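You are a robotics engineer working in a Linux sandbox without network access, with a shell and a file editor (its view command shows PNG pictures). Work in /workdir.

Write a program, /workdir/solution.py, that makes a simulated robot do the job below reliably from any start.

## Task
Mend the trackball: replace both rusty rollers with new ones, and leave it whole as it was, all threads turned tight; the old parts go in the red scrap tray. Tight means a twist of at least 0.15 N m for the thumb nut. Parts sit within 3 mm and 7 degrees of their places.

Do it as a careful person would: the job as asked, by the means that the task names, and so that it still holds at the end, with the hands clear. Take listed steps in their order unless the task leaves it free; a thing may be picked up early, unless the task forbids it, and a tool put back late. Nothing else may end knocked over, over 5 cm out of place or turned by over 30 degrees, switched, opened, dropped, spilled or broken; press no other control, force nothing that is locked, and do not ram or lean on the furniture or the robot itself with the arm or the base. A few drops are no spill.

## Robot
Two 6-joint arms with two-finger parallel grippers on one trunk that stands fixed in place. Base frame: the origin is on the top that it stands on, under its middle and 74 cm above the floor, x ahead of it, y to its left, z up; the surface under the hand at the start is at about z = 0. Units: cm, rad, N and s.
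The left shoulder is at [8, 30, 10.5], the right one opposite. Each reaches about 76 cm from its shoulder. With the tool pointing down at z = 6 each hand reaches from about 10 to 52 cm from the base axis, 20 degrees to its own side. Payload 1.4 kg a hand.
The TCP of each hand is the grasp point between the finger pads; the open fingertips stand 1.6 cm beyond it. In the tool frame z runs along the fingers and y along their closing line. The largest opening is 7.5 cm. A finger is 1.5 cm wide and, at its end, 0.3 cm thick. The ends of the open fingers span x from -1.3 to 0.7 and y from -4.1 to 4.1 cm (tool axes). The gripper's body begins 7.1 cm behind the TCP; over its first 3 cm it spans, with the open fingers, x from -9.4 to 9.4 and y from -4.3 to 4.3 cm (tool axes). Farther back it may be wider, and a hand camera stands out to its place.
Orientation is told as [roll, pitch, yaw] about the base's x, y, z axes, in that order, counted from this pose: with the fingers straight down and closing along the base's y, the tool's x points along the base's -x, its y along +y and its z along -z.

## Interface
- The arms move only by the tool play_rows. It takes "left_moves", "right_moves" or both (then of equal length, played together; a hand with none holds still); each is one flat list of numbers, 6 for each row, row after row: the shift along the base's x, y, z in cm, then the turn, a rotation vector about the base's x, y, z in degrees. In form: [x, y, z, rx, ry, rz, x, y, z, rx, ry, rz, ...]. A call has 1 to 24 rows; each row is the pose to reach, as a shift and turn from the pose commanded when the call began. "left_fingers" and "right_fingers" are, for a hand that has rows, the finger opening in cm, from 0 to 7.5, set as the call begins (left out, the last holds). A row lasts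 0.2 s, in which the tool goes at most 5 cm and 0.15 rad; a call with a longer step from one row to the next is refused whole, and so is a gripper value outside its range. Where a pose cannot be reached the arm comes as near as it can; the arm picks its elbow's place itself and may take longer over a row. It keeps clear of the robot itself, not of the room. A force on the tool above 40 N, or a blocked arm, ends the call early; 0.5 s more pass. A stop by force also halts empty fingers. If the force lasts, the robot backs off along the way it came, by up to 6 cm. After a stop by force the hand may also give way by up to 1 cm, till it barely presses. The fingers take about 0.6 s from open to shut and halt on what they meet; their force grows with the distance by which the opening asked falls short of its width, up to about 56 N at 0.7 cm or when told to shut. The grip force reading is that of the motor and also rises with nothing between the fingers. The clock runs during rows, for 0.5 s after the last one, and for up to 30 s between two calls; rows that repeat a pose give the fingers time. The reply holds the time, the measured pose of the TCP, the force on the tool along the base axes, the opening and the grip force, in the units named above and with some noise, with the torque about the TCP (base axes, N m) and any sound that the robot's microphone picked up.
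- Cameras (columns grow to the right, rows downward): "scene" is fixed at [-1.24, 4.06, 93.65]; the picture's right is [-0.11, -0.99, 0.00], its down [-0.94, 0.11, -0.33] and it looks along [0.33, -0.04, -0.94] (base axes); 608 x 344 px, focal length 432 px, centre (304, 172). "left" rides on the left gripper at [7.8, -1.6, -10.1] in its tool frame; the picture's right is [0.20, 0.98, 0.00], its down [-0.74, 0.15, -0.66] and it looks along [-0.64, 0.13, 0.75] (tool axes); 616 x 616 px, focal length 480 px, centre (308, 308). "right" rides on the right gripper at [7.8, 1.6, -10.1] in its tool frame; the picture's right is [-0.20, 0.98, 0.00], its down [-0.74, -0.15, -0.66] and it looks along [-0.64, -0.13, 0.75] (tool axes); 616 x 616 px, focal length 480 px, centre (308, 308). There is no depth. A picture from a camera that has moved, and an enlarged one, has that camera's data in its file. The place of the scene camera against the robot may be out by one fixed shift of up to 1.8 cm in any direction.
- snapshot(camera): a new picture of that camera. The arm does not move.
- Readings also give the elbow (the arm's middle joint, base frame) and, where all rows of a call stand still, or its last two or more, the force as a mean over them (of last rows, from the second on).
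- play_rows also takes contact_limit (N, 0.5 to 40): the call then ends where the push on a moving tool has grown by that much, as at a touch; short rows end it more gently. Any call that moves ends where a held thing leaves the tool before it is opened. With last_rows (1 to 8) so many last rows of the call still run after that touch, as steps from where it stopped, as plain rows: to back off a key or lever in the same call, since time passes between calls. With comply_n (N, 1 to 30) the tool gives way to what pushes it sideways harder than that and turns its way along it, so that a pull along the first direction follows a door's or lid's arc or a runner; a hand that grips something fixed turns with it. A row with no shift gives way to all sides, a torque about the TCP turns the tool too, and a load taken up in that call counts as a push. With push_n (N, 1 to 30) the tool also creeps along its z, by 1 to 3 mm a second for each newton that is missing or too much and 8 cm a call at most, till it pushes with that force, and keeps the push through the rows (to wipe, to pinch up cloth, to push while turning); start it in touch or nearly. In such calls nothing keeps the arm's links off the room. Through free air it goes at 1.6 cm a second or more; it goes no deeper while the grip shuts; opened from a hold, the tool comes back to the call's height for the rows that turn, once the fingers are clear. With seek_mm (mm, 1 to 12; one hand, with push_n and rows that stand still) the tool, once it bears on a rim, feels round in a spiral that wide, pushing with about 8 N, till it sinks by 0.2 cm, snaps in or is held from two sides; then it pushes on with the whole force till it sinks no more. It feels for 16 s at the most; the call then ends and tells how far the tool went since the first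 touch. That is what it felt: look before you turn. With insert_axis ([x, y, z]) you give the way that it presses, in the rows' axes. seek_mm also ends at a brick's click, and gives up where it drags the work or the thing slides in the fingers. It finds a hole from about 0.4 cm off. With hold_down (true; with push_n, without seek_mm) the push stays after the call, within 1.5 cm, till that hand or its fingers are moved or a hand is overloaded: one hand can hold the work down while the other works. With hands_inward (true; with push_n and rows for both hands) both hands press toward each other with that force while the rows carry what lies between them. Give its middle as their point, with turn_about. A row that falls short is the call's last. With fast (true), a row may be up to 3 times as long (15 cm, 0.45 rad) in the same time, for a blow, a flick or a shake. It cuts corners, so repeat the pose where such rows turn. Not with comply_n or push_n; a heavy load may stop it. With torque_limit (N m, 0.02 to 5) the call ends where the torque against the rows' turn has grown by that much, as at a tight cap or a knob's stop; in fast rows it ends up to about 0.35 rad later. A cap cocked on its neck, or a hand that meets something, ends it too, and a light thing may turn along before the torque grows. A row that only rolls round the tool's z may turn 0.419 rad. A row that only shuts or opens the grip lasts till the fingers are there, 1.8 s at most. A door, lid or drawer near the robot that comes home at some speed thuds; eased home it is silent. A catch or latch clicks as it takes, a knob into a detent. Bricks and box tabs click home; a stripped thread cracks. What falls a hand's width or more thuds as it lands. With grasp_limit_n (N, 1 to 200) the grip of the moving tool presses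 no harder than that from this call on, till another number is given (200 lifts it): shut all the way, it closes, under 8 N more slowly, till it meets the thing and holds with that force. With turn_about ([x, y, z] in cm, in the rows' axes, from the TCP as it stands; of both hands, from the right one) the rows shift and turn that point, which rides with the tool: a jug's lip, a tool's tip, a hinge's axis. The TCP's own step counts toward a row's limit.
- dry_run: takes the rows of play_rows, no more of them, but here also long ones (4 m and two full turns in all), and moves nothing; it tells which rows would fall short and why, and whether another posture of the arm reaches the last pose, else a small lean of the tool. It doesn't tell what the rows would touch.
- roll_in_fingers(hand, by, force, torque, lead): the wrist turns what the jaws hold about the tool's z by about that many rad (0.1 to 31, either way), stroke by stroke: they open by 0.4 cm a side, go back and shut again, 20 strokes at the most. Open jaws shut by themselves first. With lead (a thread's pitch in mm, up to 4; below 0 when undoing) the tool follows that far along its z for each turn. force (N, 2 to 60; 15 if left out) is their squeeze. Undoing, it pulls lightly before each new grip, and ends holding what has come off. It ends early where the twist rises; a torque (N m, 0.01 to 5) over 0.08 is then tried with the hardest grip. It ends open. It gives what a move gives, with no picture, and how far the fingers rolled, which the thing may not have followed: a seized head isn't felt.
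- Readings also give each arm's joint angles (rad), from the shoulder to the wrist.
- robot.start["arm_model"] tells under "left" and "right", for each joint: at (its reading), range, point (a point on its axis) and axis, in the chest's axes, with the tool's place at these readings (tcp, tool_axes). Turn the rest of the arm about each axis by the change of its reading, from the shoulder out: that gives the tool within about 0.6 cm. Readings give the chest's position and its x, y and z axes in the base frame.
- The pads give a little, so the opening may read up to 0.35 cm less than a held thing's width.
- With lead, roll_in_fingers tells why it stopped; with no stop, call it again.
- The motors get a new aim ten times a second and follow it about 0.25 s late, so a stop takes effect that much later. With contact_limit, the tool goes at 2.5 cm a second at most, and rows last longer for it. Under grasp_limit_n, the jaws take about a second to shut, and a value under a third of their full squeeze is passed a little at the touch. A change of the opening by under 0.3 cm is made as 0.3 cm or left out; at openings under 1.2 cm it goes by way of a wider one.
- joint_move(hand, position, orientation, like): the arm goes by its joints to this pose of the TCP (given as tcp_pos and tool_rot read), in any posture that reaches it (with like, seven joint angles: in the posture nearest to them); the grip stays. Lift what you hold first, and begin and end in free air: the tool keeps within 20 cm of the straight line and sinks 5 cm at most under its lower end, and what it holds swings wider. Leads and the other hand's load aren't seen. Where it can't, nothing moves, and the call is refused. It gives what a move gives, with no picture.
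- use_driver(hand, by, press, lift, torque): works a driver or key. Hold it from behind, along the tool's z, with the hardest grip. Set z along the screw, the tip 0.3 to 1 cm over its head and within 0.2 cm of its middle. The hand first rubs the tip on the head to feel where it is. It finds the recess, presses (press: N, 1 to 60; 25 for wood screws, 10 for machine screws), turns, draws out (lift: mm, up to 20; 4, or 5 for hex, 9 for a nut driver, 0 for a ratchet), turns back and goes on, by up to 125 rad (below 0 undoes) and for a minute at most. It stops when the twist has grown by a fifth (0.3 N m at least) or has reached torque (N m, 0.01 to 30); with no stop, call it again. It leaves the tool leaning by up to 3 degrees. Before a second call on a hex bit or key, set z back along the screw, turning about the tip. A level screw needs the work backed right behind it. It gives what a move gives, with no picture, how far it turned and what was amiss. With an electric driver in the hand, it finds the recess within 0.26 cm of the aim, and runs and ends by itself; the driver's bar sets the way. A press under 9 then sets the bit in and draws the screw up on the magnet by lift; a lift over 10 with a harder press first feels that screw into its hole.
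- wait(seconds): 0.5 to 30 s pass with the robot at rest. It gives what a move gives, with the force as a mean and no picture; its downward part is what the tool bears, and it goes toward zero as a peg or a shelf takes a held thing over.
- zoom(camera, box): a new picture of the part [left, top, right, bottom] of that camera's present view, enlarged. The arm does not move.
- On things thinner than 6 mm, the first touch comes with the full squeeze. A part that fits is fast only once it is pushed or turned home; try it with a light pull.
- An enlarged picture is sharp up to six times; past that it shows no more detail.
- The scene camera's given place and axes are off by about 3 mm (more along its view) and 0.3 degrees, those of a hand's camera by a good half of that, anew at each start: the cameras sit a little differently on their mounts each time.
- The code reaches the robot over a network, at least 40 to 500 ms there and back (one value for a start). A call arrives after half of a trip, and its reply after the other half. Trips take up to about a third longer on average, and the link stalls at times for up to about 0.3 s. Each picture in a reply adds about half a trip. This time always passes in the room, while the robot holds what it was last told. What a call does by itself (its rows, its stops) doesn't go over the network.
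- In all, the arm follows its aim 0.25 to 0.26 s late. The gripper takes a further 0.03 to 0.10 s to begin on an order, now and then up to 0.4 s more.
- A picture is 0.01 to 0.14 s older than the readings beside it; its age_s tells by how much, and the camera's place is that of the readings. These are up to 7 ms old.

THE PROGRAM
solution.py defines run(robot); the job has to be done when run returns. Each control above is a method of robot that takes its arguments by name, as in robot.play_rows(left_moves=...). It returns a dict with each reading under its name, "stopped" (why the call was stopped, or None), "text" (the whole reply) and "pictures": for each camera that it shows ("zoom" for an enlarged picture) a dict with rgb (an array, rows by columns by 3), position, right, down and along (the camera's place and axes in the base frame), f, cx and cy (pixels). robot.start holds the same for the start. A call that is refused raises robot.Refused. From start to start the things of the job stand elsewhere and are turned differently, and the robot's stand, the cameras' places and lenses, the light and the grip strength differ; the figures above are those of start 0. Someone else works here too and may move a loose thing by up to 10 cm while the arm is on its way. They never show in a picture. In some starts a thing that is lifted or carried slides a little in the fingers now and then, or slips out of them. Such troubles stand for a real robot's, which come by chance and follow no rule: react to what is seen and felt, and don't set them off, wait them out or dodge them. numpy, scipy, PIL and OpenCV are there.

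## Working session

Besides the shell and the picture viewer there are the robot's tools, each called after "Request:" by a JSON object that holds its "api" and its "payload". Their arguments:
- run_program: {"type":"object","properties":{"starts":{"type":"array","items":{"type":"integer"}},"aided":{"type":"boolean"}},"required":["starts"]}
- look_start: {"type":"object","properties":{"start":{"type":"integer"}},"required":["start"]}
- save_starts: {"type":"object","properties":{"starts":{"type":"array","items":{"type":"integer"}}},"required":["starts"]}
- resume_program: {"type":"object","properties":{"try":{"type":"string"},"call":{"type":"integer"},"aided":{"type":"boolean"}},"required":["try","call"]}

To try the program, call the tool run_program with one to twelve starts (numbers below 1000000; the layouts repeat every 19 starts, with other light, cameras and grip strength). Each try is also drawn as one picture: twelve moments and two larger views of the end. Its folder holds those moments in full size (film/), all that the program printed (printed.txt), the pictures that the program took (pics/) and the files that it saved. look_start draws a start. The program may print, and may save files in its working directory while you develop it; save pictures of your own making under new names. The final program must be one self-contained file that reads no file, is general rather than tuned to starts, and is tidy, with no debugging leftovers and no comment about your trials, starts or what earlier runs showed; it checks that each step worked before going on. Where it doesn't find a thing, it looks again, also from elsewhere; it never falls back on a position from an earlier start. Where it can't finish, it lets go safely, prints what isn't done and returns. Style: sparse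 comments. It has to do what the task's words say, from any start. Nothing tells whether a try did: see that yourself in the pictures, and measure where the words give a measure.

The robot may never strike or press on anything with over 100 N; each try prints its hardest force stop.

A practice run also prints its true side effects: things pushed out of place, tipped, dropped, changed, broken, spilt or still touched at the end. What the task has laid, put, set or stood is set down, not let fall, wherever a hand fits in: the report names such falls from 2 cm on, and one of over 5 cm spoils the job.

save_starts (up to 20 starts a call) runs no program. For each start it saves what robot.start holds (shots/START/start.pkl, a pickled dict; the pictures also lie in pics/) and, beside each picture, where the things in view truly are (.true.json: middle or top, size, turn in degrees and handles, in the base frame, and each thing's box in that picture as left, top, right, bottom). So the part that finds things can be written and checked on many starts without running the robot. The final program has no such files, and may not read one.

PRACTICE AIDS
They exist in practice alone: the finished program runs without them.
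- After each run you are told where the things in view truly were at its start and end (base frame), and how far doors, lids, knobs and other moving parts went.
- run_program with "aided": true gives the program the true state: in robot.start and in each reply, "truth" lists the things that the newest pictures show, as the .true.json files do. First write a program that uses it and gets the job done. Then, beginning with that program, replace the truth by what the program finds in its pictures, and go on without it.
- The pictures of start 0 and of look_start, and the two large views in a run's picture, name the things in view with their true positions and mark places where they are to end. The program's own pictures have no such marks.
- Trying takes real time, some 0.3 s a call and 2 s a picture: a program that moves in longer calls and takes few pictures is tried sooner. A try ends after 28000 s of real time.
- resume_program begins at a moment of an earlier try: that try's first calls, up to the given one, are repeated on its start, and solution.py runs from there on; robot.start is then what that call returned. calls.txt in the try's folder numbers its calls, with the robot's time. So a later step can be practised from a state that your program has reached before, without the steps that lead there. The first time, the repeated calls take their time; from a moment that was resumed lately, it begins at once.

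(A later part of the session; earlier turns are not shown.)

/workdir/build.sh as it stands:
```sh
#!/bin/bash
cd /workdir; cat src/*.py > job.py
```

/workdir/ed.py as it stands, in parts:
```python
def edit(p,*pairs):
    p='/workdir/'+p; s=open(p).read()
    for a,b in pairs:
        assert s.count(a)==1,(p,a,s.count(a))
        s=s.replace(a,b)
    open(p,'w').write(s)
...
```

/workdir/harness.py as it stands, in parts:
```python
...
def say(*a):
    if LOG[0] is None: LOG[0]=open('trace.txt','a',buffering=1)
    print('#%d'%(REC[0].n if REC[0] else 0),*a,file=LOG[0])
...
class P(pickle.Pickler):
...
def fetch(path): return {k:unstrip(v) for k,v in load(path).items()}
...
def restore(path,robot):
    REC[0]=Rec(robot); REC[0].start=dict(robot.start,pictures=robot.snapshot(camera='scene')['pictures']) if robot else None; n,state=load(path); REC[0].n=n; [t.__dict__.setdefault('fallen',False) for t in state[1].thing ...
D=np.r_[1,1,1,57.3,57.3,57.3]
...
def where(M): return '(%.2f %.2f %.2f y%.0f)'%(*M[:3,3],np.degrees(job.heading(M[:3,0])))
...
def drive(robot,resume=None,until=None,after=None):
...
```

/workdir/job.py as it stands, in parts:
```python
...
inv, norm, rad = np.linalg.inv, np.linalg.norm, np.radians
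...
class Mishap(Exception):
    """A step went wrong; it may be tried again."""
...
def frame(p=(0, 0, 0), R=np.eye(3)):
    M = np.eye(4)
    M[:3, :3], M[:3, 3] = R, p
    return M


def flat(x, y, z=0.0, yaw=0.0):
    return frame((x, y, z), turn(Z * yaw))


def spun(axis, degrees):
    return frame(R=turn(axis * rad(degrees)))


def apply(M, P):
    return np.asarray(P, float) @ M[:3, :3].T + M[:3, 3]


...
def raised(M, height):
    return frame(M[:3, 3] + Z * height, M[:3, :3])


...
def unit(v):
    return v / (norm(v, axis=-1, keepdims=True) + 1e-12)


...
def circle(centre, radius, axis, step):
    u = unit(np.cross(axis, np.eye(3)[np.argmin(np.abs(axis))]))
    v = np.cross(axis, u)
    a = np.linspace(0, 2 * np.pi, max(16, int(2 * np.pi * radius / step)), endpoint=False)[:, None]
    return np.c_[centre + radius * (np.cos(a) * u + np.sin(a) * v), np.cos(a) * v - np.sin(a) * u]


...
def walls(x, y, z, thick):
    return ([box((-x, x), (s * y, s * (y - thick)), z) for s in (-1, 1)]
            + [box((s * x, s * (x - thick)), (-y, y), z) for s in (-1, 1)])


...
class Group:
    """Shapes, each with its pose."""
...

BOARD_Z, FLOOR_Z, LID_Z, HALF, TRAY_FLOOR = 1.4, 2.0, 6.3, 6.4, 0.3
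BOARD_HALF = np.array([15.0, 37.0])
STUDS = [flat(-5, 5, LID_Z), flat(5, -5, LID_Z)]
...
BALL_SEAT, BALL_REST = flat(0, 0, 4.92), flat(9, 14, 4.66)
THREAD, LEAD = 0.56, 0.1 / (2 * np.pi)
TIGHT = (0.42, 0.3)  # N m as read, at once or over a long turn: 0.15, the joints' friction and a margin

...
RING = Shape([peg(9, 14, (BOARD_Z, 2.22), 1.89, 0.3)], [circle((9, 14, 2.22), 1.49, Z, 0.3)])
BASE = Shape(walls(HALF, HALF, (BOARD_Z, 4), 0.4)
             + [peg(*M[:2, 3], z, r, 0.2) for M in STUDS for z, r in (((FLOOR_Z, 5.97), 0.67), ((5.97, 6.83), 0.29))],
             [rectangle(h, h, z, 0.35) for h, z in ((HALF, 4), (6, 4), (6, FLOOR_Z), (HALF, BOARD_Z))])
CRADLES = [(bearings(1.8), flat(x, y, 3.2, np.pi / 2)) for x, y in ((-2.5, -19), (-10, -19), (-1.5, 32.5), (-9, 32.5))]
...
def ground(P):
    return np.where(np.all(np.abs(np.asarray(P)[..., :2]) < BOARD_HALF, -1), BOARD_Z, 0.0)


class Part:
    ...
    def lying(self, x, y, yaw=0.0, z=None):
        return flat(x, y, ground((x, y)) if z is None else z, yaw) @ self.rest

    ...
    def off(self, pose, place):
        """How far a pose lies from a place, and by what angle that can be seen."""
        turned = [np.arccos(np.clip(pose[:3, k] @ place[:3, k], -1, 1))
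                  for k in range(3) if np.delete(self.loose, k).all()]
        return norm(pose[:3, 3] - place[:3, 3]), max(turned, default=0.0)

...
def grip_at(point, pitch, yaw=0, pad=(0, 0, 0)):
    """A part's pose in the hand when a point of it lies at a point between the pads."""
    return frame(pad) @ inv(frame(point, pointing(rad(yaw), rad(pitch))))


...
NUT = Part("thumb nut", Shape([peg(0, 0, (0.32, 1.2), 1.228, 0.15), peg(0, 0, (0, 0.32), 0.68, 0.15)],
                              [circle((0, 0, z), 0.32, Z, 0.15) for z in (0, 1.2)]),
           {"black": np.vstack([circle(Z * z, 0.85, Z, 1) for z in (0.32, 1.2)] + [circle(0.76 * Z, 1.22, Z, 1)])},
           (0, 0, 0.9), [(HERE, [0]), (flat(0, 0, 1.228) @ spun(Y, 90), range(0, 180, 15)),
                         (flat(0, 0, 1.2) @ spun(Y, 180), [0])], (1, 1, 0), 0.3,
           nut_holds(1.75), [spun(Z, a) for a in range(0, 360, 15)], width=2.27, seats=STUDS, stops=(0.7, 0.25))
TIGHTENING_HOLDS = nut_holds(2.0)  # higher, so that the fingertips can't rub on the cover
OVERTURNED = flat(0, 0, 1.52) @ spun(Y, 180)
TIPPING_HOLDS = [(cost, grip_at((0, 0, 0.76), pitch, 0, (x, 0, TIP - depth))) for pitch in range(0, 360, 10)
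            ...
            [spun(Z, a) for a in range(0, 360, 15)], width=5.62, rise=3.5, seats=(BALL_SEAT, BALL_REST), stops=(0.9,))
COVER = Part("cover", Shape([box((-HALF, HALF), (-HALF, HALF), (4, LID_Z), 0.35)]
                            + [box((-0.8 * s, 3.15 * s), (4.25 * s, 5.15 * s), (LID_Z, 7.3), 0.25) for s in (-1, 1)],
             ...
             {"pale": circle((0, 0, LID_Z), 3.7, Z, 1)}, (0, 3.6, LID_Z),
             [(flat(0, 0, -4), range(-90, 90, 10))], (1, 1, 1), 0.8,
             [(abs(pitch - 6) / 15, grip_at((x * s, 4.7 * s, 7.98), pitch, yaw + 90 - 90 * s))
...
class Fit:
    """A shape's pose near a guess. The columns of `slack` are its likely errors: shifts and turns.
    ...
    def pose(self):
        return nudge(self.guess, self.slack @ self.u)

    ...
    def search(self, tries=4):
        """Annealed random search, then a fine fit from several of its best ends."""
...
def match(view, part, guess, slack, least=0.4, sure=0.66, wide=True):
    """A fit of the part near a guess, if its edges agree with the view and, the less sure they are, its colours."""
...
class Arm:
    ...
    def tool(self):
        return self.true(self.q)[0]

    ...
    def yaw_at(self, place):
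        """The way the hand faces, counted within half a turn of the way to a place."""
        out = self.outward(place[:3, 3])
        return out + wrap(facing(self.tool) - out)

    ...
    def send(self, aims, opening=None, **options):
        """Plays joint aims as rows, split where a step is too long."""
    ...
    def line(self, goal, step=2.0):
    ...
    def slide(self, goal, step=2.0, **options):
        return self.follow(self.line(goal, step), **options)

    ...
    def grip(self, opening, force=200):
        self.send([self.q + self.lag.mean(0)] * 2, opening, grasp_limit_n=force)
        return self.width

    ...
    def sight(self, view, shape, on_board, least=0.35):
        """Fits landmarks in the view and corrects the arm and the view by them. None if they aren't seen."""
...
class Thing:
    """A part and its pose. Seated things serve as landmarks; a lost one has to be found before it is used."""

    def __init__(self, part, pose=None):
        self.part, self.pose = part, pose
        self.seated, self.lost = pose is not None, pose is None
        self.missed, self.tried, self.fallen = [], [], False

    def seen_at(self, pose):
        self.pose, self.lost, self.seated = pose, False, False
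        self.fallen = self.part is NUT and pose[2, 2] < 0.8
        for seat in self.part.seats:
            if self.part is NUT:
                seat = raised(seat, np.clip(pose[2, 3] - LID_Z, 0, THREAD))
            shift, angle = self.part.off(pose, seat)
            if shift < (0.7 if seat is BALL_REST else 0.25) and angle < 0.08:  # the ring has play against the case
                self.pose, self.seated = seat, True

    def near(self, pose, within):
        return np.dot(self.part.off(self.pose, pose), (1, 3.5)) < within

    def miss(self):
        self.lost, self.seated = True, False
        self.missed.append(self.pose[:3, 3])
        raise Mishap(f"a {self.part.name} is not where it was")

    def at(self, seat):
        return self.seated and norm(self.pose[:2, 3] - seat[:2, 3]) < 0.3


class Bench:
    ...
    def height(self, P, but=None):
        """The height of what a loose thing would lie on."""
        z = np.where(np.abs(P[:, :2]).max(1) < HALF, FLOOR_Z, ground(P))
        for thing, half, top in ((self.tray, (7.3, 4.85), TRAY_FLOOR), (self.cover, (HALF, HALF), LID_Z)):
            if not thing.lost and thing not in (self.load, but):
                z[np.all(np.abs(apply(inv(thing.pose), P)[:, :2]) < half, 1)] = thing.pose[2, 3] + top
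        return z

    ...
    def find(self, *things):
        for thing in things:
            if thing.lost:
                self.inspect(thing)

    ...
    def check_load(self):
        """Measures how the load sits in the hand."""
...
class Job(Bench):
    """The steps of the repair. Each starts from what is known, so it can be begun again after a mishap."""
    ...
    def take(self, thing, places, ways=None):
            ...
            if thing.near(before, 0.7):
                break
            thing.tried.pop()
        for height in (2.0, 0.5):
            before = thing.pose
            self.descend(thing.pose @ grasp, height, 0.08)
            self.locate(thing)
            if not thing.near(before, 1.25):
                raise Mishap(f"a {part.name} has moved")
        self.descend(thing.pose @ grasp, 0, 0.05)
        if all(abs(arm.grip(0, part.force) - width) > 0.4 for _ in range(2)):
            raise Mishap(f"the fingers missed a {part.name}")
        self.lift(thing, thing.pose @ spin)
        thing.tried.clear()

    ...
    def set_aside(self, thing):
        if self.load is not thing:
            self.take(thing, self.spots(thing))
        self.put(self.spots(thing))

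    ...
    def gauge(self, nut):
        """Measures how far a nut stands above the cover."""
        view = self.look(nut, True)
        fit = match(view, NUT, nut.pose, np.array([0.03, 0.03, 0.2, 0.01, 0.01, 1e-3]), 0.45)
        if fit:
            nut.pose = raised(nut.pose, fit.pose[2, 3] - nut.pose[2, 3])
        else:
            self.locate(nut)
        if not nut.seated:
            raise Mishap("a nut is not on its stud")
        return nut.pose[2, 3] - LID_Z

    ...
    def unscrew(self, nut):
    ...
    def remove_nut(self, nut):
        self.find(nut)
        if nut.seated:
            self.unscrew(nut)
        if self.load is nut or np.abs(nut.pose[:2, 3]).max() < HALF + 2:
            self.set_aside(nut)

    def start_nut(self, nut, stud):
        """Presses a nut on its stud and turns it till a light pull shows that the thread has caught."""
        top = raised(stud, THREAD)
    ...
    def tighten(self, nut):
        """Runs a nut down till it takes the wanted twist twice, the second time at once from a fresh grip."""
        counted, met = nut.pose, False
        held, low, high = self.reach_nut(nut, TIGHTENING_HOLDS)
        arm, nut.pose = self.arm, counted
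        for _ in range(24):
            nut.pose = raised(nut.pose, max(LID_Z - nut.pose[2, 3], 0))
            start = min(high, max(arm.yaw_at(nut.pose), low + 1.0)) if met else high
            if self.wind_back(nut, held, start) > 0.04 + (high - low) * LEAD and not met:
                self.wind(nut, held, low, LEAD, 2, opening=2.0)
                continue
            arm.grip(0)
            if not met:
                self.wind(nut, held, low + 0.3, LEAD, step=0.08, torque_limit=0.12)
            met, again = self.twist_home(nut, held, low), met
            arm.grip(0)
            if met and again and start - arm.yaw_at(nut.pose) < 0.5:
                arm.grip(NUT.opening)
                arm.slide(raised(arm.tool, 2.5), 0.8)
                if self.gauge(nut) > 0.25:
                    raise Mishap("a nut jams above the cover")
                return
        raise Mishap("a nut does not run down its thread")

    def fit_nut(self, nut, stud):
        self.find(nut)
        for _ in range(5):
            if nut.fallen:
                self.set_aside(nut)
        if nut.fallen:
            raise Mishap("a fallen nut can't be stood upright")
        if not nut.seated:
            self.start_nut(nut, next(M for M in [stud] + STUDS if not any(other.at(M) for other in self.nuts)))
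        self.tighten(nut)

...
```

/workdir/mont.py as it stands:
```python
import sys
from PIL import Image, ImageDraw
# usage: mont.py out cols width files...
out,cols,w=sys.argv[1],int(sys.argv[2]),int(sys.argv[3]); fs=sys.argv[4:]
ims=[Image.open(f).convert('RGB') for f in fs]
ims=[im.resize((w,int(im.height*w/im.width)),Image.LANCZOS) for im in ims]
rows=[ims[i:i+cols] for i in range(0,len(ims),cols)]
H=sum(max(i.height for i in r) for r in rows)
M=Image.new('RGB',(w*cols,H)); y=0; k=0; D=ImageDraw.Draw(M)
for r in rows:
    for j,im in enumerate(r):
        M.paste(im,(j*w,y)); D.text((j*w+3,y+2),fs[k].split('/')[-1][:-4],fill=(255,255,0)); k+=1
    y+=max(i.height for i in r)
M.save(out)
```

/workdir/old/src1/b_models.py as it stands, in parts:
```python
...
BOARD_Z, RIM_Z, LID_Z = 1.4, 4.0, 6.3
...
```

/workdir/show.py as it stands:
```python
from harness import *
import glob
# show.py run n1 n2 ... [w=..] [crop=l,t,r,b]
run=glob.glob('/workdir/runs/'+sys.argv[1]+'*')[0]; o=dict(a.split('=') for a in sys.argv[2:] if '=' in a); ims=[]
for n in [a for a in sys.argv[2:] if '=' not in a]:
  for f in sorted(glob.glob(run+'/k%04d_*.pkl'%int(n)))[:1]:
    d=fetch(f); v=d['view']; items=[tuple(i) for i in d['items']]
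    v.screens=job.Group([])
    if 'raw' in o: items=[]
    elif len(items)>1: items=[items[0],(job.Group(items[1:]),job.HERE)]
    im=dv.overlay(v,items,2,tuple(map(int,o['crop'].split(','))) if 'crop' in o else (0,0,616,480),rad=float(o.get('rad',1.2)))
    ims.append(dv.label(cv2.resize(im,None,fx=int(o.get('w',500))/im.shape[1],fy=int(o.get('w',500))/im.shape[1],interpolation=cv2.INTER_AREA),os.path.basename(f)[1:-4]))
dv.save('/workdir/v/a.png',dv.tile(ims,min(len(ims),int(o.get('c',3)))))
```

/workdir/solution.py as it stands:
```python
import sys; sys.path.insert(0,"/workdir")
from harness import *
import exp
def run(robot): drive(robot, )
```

```bash
cd /workdir; python show.py 056_start307 73 83 w=900 c=2 crop=0,0,616,400
```

```text
(no output)
```

View /workdir/v/a.png

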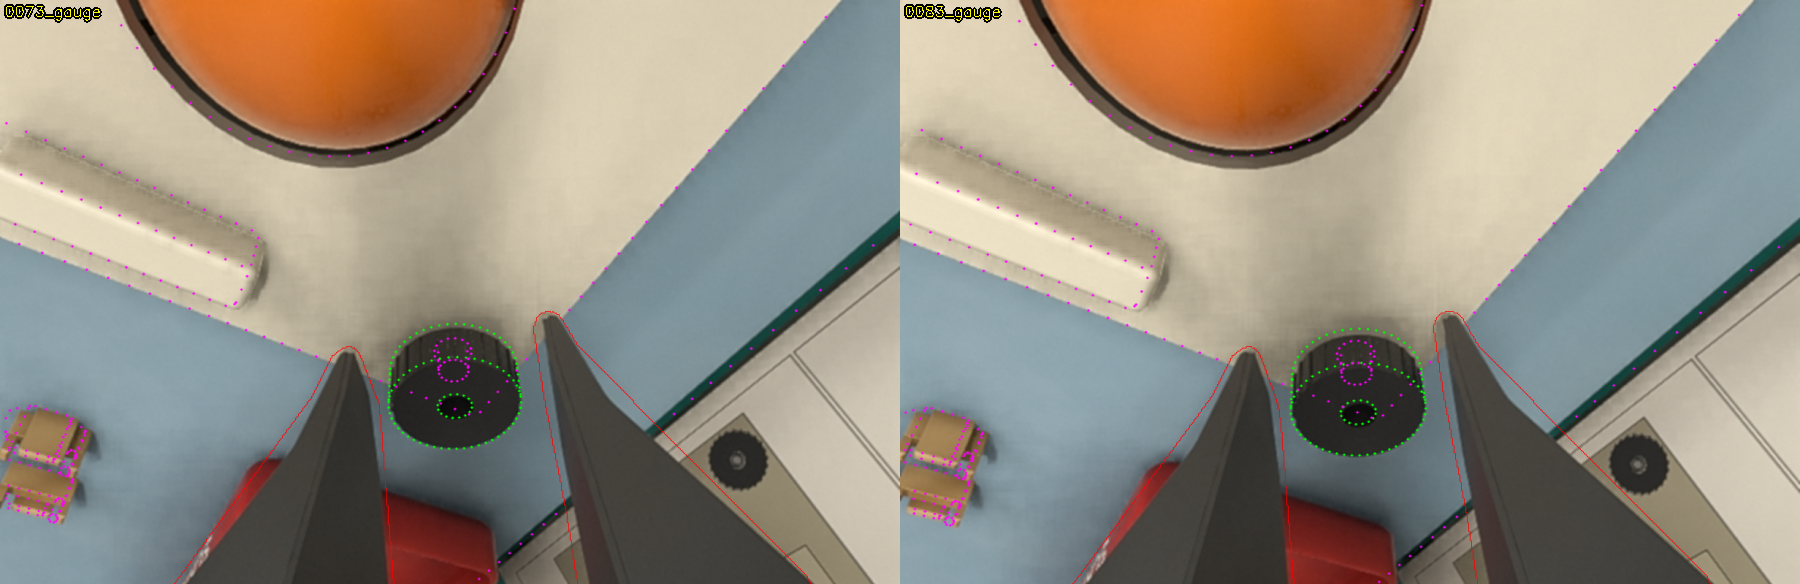

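```bash
cd /workdir; cp -r src old/src_055; cat ed.py; grep -n "seated" src/*.py | cut -c1-170; grep -n "0.76" src/*.py | cut -c1-170
```

```text
def edit(p,*pairs):
    p='/workdir/'+p; s=open(p).read()
    for a,b in pairs:
        assert s.count(a)==1,(p,a,s.count(a))
        s=s.replace(a,b)
    open(p,'w').write(s)
def swap(p,a,b,new):
    p='/workdir/'+p; s=open(p).read(); i=s.index(a); j=s.index(b,i) if b else len(s); open(p,'w').write(s[:i]+new+s[j:])
src/e_bench.py:20:        self.seated, self.lost = pose is not None, pose is None
src/e_bench.py:24:        self.pose, self.lost, self.seated = pose, False, False
src/e_bench.py:31:                self.pose, self.seated = seat, True
src/e_bench.py:37:        self.lost, self.seated = True, False
src/e_bench.py:42:        return self.seated and norm(self.pose[:2, 3] - seat[:2, 3]) < 0.3
src/e_bench.py:59:        """The base and what is seated in it."""
src/e_bench.py:60:        things = [t for t in self.things if t.seated and t is not but and not t.at(BALL_REST)
src/e_bench.py:61:                  and not (self.cover.seated and t.part in (NEW, RUSTY))]
src/e_bench.py:62:        return [(BASE, HERE)] + ([] if self.cover.seated else INSIDE) + [(t.part.shape, t.pose) for t in things]
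src/e_bench.py:65:        things = [t for t in self.things if t is not but and not t.lost and (not t.seated or t.at(BALL_REST))]
src/e_bench.py:66:        return [(t.part.shape, t.pose) for t in things] + ([] if self.cover.seated else [IDLER])
src/e_bench.py:154:        others = self.loose() + ([(but.part.shape, but.pose)] if but and but.seated else [])
src/e_bench.py:319:        if thing.seated:
src/f_job.py:120:            self.locate(thing, thing.seated and not thing.at(BALL_REST))
src/f_job.py:138:        self.load, self.held, thing.seated = thing, inv(arm.tool) @ pose, False
src/f_job.py:225:            rollers = [roller for roller in self.new if not roller.seated]
src/f_job.py:228:            rollers = [roller for roller in rollers if not roller.lost and not roller.seated]
src/f_job.py:241:        if not self.ball.seated and self.ball is not self.load:
src/f_job.py:245:        for _ in range(sum(not roller.seated for roller in self.new)):
src/f_job.py:297:        if not nut.seated:
src/f_job.py:361:        if nut.seated:
src/f_job.py:377:            nut.pose, nut.seated, self.load = top @ flat(*offset, -0.4), True, None
src/f_job.py:430:        if not nut.seated:
src/b_models.py:176:           {"black": np.vstack([circle(Z * z, 0.85, Z, 1) for z in (0.32, 1.2)] + [circle(0.76 * Z, 1.22, Z, 1)])},
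src/b_models.py:182:TIPPING_HOLDS = [(cost, grip_at((0, 0, 0.76), pitch, 0, (x, 0, TIP - depth))) for pitch in range(0, 360, 10)
src/c_view.py:71:            for tinted in (r > 0.76, r < -0.36):  # the tray and the table lend black things their colour
src/f_job.py:88:            pose = spun(Y, tilt) @ flat(0, 0, -0.76)
```

```bash
cd /workdir; P=runs/055_start302/pics; grep -c . runs/055_start302/calls.txt; ls $P | grep zoom.png | tr '\n' ' '; echo; sed -n 1,400p runs/055_start302/calls.txt | grep -n "zoom" | head -30 | tr '\n' ';'
```

```text
786
017_zoom.png 018_zoom.png 019_zoom.png 020_zoom.png 021_zoom.png 022_zoom.png 023_zoom.png 024_zoom.png 025_zoom.png 240_zoom.png 241_zoom.png 242_zoom.png 243_zoom.png 245_zoom.png 246_zoom.png 247_zoom.png 248_zoom.png 249_zoom.png 262_zoom.png 263_zoom.png 264_zoom.png 265_zoom.png 266_zoom.png 267_zoom.png 268_zoom.png 269_zoom.png 270_zoom.png 283_zoom.png 284_zoom.png 285_zoom.png 286_zoom.png 287_zoom.png 288_zoom.png 289_zoom.png 290_zoom.png 291_zoom.png 
13:13 27.8 s zoom;14:14 28.0 s zoom;15:15 28.2 s zoom;16:16 28.4 s zoom;17:17 28.6 s zoom;18:18 28.8 s zoom;19:19 29.0 s zoom;20:20 29.2 s zoom;21:21 29.5 s zoom;208:208 358.0 s zoom;209:209 358.2 s zoom;210:210 358.4 s zoom;211:211 358.6 s zoom;212:212 358.8 s zoom;213:213 359.0 s zoom;214:214 359.2 s zoom;215:215 359.4 s zoom;216:216 359.6 s zoom;227:227 403.6 s zoom;228:228 403.8 s zoom;229:229 403.9 s zoom;230:230 404.1 s zoom;231:231 404.3 s zoom;232:232 404.5 s zoom;233:233 404.7 s zoom;234:234 404.9 s zoom;235:235 405.1 s zoom;246:246 447.9 s zoom;247:247 448.1 s zoom;248:248 448.3 s zoom;
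```

```bash
cd /workdir; P=runs/055_start302/pics; F=$(ls $P/*.png | grep -v zoom | awk -F'[/_]' '$(NF-1)>=205 && $(NF-1)<=325' | head -30); python mont.py v/a.png 6 280 $F
```

```text
(no output)
```

View /workdir/v/a.png

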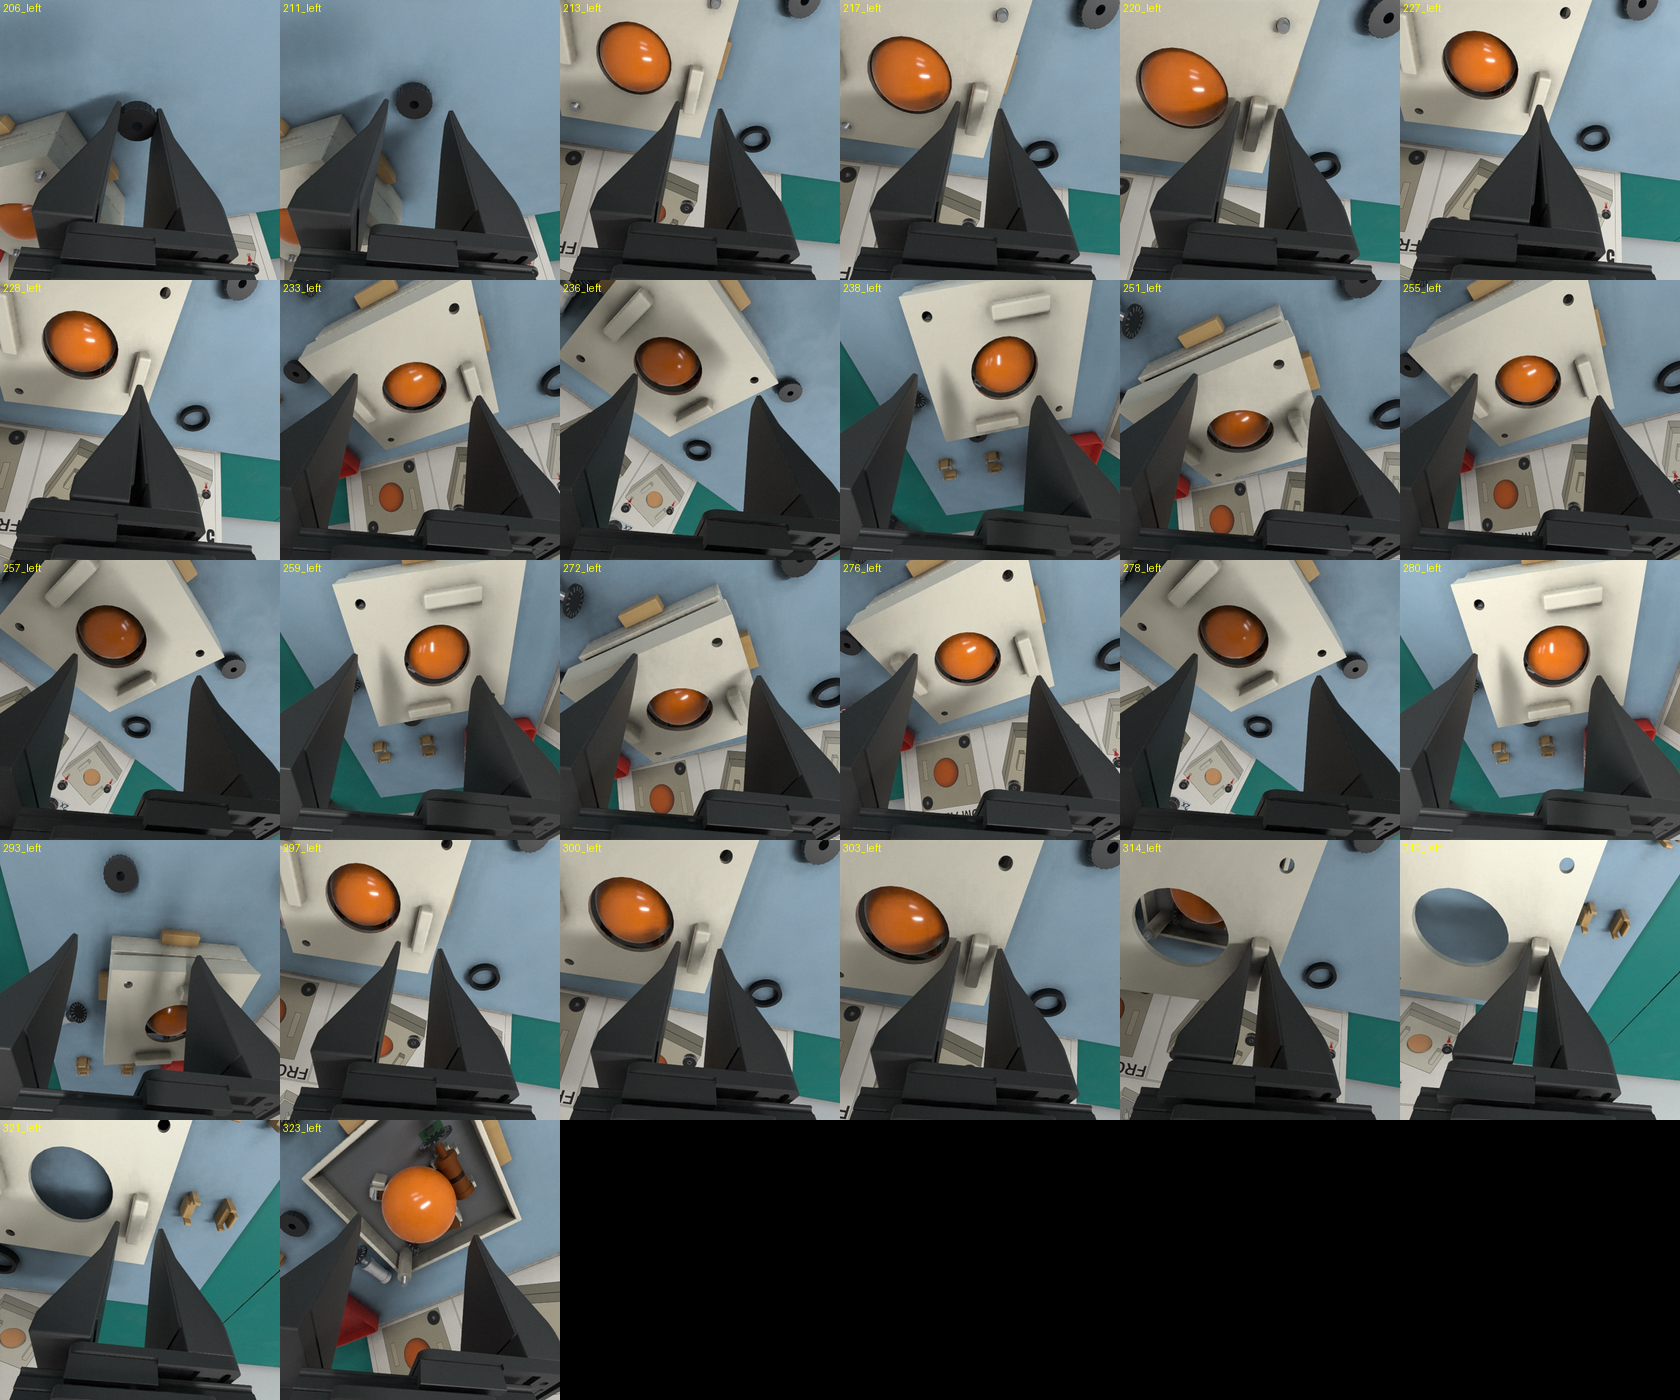

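```bash
cd /workdir; cat > e2.py <<'E'
from ed import *
edit('src/e_bench.py',
('''    """A part and its pose. Seated things serve as landmarks; a lost one has to be found before it is used."""
''','''    """A part and its pose. Seated things serve as landmarks; a lost one has to be found before it is used.

    A nut counts as threaded from when it is seated till a light pull has shown it free.
    """
'''),
('''        self.missed, self.tried, self.fallen = [], [], False

    def seen_at(self, pose):
        self.pose, self.lost, self.seated = pose, False, False
        self.fallen = self.part is NUT and pose[2, 2] < 0.8
        for seat in self.part.seats:
            if self.part is NUT:
                seat = raised(seat, np.clip(pose[2, 3] - LID_Z, 0, THREAD))
            shift, angle = self.part.off(pose, seat)
            if shift < (0.7 if seat is BALL_REST else 0.25) and angle < 0.08:  # the ring has play against the case
                self.pose, self.seated = seat, True
''','''        self.missed, self.tried, self.fallen, self.threaded = [], [], False, part is NUT

    def seen_at(self, pose):
        self.pose, self.lost, self.seated = pose, False, False
        for seat in self.part.seats:
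            if self.part is NUT:
                foot = apply(pose, NUT_MIDDLE) - NUT_MIDDLE
                seat = raised(seat, np.clip(foot[2] - LID_Z, 0, THREAD))
            shift, angle = self.part.off(pose, seat)
            sits = shift < (0.7 if seat is BALL_REST else 0.25) and angle < 0.08  # the ring has play against the case
            if sits or self.threaded and norm(foot - seat[:3, 3]) < 0.75:
                self.pose, self.seated, self.threaded = seat, True, self.part is NUT
        self.fallen = self.part is NUT and self.pose[2, 2] < 0.8
'''),
('''        z = np.where(np.abs(P[:, :2]).max(1) < HALF, FLOOR_Z, ground(P))
''','''        z = np.where(np.abs(P[:, :2]).max(1) < HALF, RIM_Z if but is self.cover else FLOOR_Z, ground(P))
'''))
edit('src/b_models.py',
('BOARD_Z, FLOOR_Z, LID_Z, HALF, TRAY_FLOOR = 1.4, 2.0, 6.3, 6.4, 0.3','BOARD_Z, FLOOR_Z, RIM_Z, LID_Z, HALF, TRAY_FLOOR = 1.4, 2.0, 4.0, 6.3, 6.4, 0.3'),
('walls(HALF, HALF, (BOARD_Z, 4), 0.4)','walls(HALF, HALF, (BOARD_Z, RIM_Z), 0.4)'),
('((HALF, 4), (6, 4), (6, FLOOR_Z)','((HALF, RIM_Z), (6, RIM_Z), (6, FLOOR_Z)'),
('(-HALF, HALF), (4, LID_Z), 0.35)','(-HALF, HALF), (RIM_Z, LID_Z), 0.35)'),
('[(flat(0, 0, -4), range','[(flat(0, 0, -RIM_Z), range'),
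('THREAD, LEAD = 0.56, 0.1 / (2 * np.pi)\n','THREAD, LEAD, NUT_MIDDLE = 0.56, 0.1 / (2 * np.pi), 0.76 * Z\n'),
('[circle(0.76 * Z, 1.22, Z, 1)]','[circle(NUT_MIDDLE, 1.22, Z, 1)]'),
('OVERTURNED = flat(0, 0, 1.52) @','OVERTURNED = frame(2 * NUT_MIDDLE) @'),
('grip_at((0, 0, 0.76), pitch','grip_at(NUT_MIDDLE, pitch'))
edit('src/f_job.py',
('spun(Y, tilt) @ flat(0, 0, -0.76)','spun(Y, tilt) @ frame(-NUT_MIDDLE)'),
('''                raise Mishap(f"a {part.name} has moved")
''','''                raise Mishap(f"a {part.name} has moved")
        if thing.threaded and thing.seated:
            raise Mishap("a nut is still on its stud")
'''),
('''        self.load, self.held, thing.seated = thing, inv(arm.tool) @ pose, False
''','''        self.load, self.held, thing.seated, thing.threaded = thing, inv(arm.tool) @ pose, False, False
'''),
('''        fit = match(view, NUT, nut.pose, np.array([0.03, 0.03, 0.2, 0.01, 0.01, 1e-3]), 0.45)
        if fit:
            nut.pose = raised(nut.pose, fit.pose[2, 3] - nut.pose[2, 3])
''','''        ray = unit(apply(nut.pose, NUT_MIDDLE) - view.pose[:3, 3])  # the camera is least sure of its distance
        slack = np.c_[np.diag([0.03, 0.03, 0.2, 0.01, 0.01, 1e-3]), np.r_[0.2 * ray, 0, 0, 0]]
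        fit = match(view, NUT, nut.pose, slack, 0.45)
        if fit:
            nut.pose = raised(nut.pose, slack[2, 2] * fit.u[2])
            self.arm.sight(view, Group([(NUT.shape, nut.pose)]), False)
'''),
('''        if self.load is nut or np.abs(nut.pose[:2, 3]).max() < HALF + 2:
            self.set_aside(nut)
''','''        if self.load is nut or np.abs(nut.pose[:2, 3]).max() < HALF + 2:
            self.set_aside(nut)
        if np.abs(nut.pose[:2, 3]).max() < HALF + 1:
            raise Mishap("a nut is still on the trackball")
'''),
('''            nut.pose, nut.seated, self.load = top @ flat(*offset, -0.4), True, None
''','''            nut.pose, nut.seated, nut.threaded, self.load = top @ flat(*offset, -0.4), True, True, None
'''))
edit('harness.py',("[t.__dict__.setdefault('fallen',False) for t in state[1].things]","[t.__dict__.setdefault('threaded',t.part is job.NUT and t.seated) for t in state[1].things]"))
E
python e2.py && ./build.sh && awk 'length>120' job.py; cat > t34.py <<'E'
from harness import *
from job import *
import glob,re,multiprocessing as mp
def one(f):
    d=fetch(f); v=d['view']; s,M=d['items'][0]
    g=Fit([v],NUT.shape,M,np.array([0.03,0.03,0.2,0.01,0.01,1e-3])).search()
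    ray=unit(apply(M,NUT_MIDDLE)-v.pose[:3,3]); slack=np.c_[np.diag([0.03,0.03,0.2,0.01,0.01,1e-3]),np.r_[0.2*ray,0,0,0]]
    h=Fit([v],NUT.shape,M,slack).search()
    return f,g.quality,h.quality,g.pose[2,3]-LID_Z,M[2,3]-LID_Z+0.2*h.u[2],0.2*h.u[6]
if __name__=='__main__':
    fs=sorted(sum([glob.glob('/workdir/runs/%s*/k*_gauge.pkl'%a) for a in sys.argv[1:]],[]))
    R=mp.Pool(2).map(one,fs)
    A=np.array([r[1:] for r in R]); print(len(A)); print(np.percentile(np.c_[A[:,:2],A[:,3]-A[:,2],A[:,4]],[0,1,5,25,50,75,95,99,100],axis=0))
    for r in R:
        if '307' in r[0] or '136' in r[0]: print(r[0][14:],np.array(r[1:]))
E
OMP_NUM_THREADS=1 python t34.py 056 052_start13 054_start6
```

```text
267
[[ 0.45  0.51 -0.04 -0.12]
 [ 0.46  0.52 -0.01 -0.11]
 [ 0.5   0.64 -0.01 -0.09]
 [ 0.66  0.68 -0.   -0.04]
 [ 0.69  0.71  0.    0.01]
 [ 0.73  0.74  0.    0.06]
 [ 0.78  0.78  0.05  0.24]
 [ 0.79  0.79  0.07  0.27]
 [ 0.8   0.81  0.08  0.28]]
052_start132/k0136_gauge.pkl [0.72 0.72 0.04 0.04 0.01]
052_start136/k0036_gauge.pkl [ 0.74  0.74 -0.    0.    0.04]
052_start136/k0041_gauge.pkl [0.58 0.72 0.01 0.02 0.21]
052_start136/k0046_gauge.pkl [0.51 0.68 0.   0.06 0.21]
052_start136/k0052_gauge.pkl [0.55 0.68 0.08 0.09 0.21]
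052_start136/k0057_gauge.pkl [0.5  0.67 0.08 0.13 0.23]
052_start136/k0062_gauge.pkl [0.47 0.68 0.12 0.19 0.27]
052_start136/k0067_gauge.pkl [0.47 0.65 0.18 0.23 0.24]
052_start136/k0071_gauge.pkl [0.48 0.68 0.22 0.28 0.27]
052_start136/k0077_gauge.pkl [0.49 0.62 0.26 0.31 0.21]
052_start136/k0082_gauge.pkl [0.49 0.67 0.31 0.36 0.25]
052_start136/k0087_gauge.pkl [0.49 0.67 0.36 0.42 0.25]
052_start136/k0093_gauge.pkl [0.45 0.64 0.49 0.47 0.22]
052_start136/k0104_gauge.pkl [0.45 0.67 0.51 0.53 0.25]
052_start136/k0126_gauge.pkl [0.79 0.79 0.01 0.01 0.01]
052_start136/k0131_gauge.pkl [ 0.7   0.72 -0.05 -0.06 -0.08]
052_start136/k0135_gauge.pkl [ 0.73  0.74 -0.02 -0.02 -0.02]
052_start136/k0140_gauge.pkl [ 0.74  0.74  0.04  0.04 -0.02]
052_start136/k0144_gauge.pkl [ 0.76  0.76  0.09  0.09 -0.01]
052_start136/k0148_gauge.pkl [ 0.71  0.73  0.13  0.12 -0.08]
052_start136/k0154_gauge.pkl [ 0.73  0.73  0.22  0.22 -0.02]
052_start136/k0158_gauge.pkl [ 0.71  0.73  0.26  0.25 -0.08]
052_start136/k0162_gauge.pkl [ 0.73  0.73  0.33  0.33 -0.02]
052_start136/k0173_gauge.pkl [ 0.74  0.74  0.41  0.4  -0.03]
052_start136/k0184_gauge.pkl [ 0.73  0.74  0.47  0.47 -0.02]
052_start136/k0544_gauge.pkl [0.79 0.79 0.53 0.53 0.01]
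052_start136/k0610_gauge.pkl [ 0.76  0.77 -0.   -0.   -0.03]
052_start136/k0662_gauge.pkl [0.74 0.73 0.46 0.46 0.01]
052_start136/k0750_gauge.pkl [ 0.71  0.73 -0.1  -0.11 -0.07]
056_start300/k0136_gauge.pkl [ 0.68  0.67  0.29  0.28 -0.05]
056_start307/k0036_gauge.pkl [ 0.74  0.73 -0.01 -0.    0.06]
056_start307/k0041_gauge.pkl [0.52 0.69 0.   0.01 0.23]
056_start307/k0045_gauge.pkl [0.54 0.72 0.1  0.06 0.24]
056_start307/k0048_gauge.pkl [0.56 0.72 0.09 0.1  0.24]
056_start307/k0053_gauge.pkl [0.52 0.72 0.08 0.14 0.26]
056_start307/k0058_gauge.pkl [0.59 0.74 0.18 0.19 0.23]
056_start307/k0063_gauge.pkl [0.54 0.71 0.19 0.24 0.25]
056_start307/k0068_gauge.pkl [0.53 0.71 0.26 0.28 0.24]
056_start307/k0073_gauge.pkl [0.51 0.69 0.25 0.32 0.24]
056_start307/k0077_gauge.pkl [0.45 0.65 0.24 0.31 0.27]
056_start307/k0083_gauge.pkl [0.48 0.66 0.35 0.42 0.24]
056_start307/k0088_gauge.pkl [0.49 0.7  0.39 0.46 0.28]
056_start307/k0096_gauge.pkl [0.56 0.72 0.51 0.51 0.23]
056_start307/k0116_gauge.pkl [ 0.77  0.77 -0.01 -0.01  0.07]
056_start307/k0120_gauge.pkl [ 0.67  0.67 -0.05 -0.04  0.04]
056_start307/k0124_gauge.pkl [ 0.67  0.67 -0.05 -0.05  0.01]
056_start307/k0129_gauge.pkl [0.65 0.66 0.06 0.06 0.03]
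056_start307/k0135_gauge.pkl [0.67 0.68 0.1  0.1  0.03]
056_start307/k0140_gauge.pkl [0.68 0.69 0.18 0.18 0.02]
056_start307/k0145_gauge.pkl [0.69 0.7  0.22 0.22 0.02]
056_start307/k0150_gauge.pkl [0.68 0.68 0.27 0.27 0.01]
056_start307/k0154_gauge.pkl [0.69 0.69 0.34 0.34 0.01]
056_start307/k0164_gauge.pkl [0.68 0.68 0.4  0.4  0.  ]
056_start307/k0174_gauge.pkl [0.68 0.68 0.44 0.45 0.01]
056_start307/k0543_gauge.pkl [0.77 0.79 0.52 0.52 0.1 ]
056_start307/k0609_gauge.pkl [0.69 0.71 0.1  0.11 0.08]
056_start307/k0665_gauge.pkl [0.69 0.74 0.6  0.59 0.15]
056_start307/k0786_gauge.pkl [0.79 0.79 0.02 0.02 0.01]
```

```bash
cd /workdir; cat > e3.py <<'E'
from ed import *
edit('src/f_job.py',
('''        counted, met = nut.pose, False
''','''        counted, met, tight = nut.pose, False, False
'''),
('''            if met and again and start - arm.yaw_at(nut.pose) < 0.5:
                arm.grip(NUT.opening)
                arm.slide(raised(arm.tool, 2.5), 0.8)
                if self.gauge(nut) > 0.25:
                    raise Mishap("a nut jams above the cover")
                return
        raise Mishap("a nut does not run down its thread")
''','''            tight = met and again and start - arm.yaw_at(nut.pose) < 0.5
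            if tight:
                break
        arm.grip(NUT.opening)
        arm.slide(raised(arm.tool, 2.5), 0.8)
        if self.gauge(nut) > THREAD / 2 or not tight:
            raise Mishap("a nut is not tight on the cover")
'''),
('''    def fit_nut(self, nut, stud):
        self.find(nut)
''','''    def fit_nut(self, nut, stud):
        """Starts and tightens a nut. One found high on its stud may only be perched there, so it is started anew."""
        self.find(nut)
        if nut.seated and nut.pose[2, 3] - LID_Z > THREAD / 2:
            self.unscrew(nut)
'''))
E
python e3.py && cat >> exp.py <<'E'

def faults(robot):
    """practice only: lose a threaded nut twice, drop the cover on lifting and lowering, drop a nut on its stud"""
    st=dict(g=0); G,L,Dn,T=Job.gauge,Job.lift,Job.descend,Job.twist_home
    def slip(a):
        w=a.width; say('DROP at',tool(a.tool)); a.send([a.aim]*3,w+0.9); a.send([a.aim+a.line(raised(a.tool,1.6))[-1]-a.q]*2); a.send([a.aim]*3,0)
    def gauge(j,nut):
        st['g']+=1
        if st['g']==5 or st.get('tw',0)>=2 and not st.get('m2'):
            if st['g']>5: st['m2']=1
            say('INJECT miss'); nut.miss()
        return G(j,nut)
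    def twist(j,*r):
        o=T(j,*r); st['tw']=st.get('tw',0)+o; return o
    def lift(j,thing,pose):
        if thing is j.cover and not st.get('c1'):
            st['c1']=1; j.load,j.held,thing.seated=thing,inv(j.arm.tool)@pose,False
            j.arm.slide(raised(j.arm.tool,1.6),0.4); slip(j.arm); j.arm.slide(raised(j.arm.tool,2),1.0); return j.check_load()
        return L(j,thing,pose)
    def descend(j,goal,height,within):
        Dn(j,goal,height,within)
        if j.load is j.cover and height==1.4 and not st.get('c2'): st['c2']=1; slip(j.arm)
        if j.load is j.nuts[1] and height==0.25 and not st.get('n'): st['n']=1; slip(j.arm)
    Job.gauge,Job.lift,Job.descend,Job.twist_home=gauge,lift,descend,twist
    drive(robot)
E
./build.sh; awk 'length>120' job.py; printf 'import sys; sys.path.insert(0,"/workdir")\nfrom harness import *\nimport exp\ndef run(robot): exp.faults(robot)\n' > solution.py; python -c "import solution"; python - <<'E'
from job import *
t=Thing(NUT,STUDS[1])
for name,M in (('0.35 off',STUDS[1]@flat(.2,-.29,-.1)),('overturned',STUDS[1]@OVERTURNED),('beside',STUDS[1]@flat(-1,0,0)),('board',NUT.lying(-5,12)),('0.5 off',STUDS[1]@flat(.5,0,.3))):
    t.seen_at(M); print(name,t.seated,t.threaded,t.fallen,t.pose[:3,3])
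t.threaded=False; t.seen_at(STUDS[1]@flat(.5,0,.56)); print('free, 0.5 off',t.seated,t.threaded)
E
```

```text
0.35 off True True False [ 5.  -5.   6.3]
overturned True True False [ 5.  -5.   6.3]
beside False True False [ 4.  -5.   6.3]
board False True False [-5.  12.   1.4]
0.5 off True True False [ 5.  -5.   6.6]
free, 0.5 off False False
```

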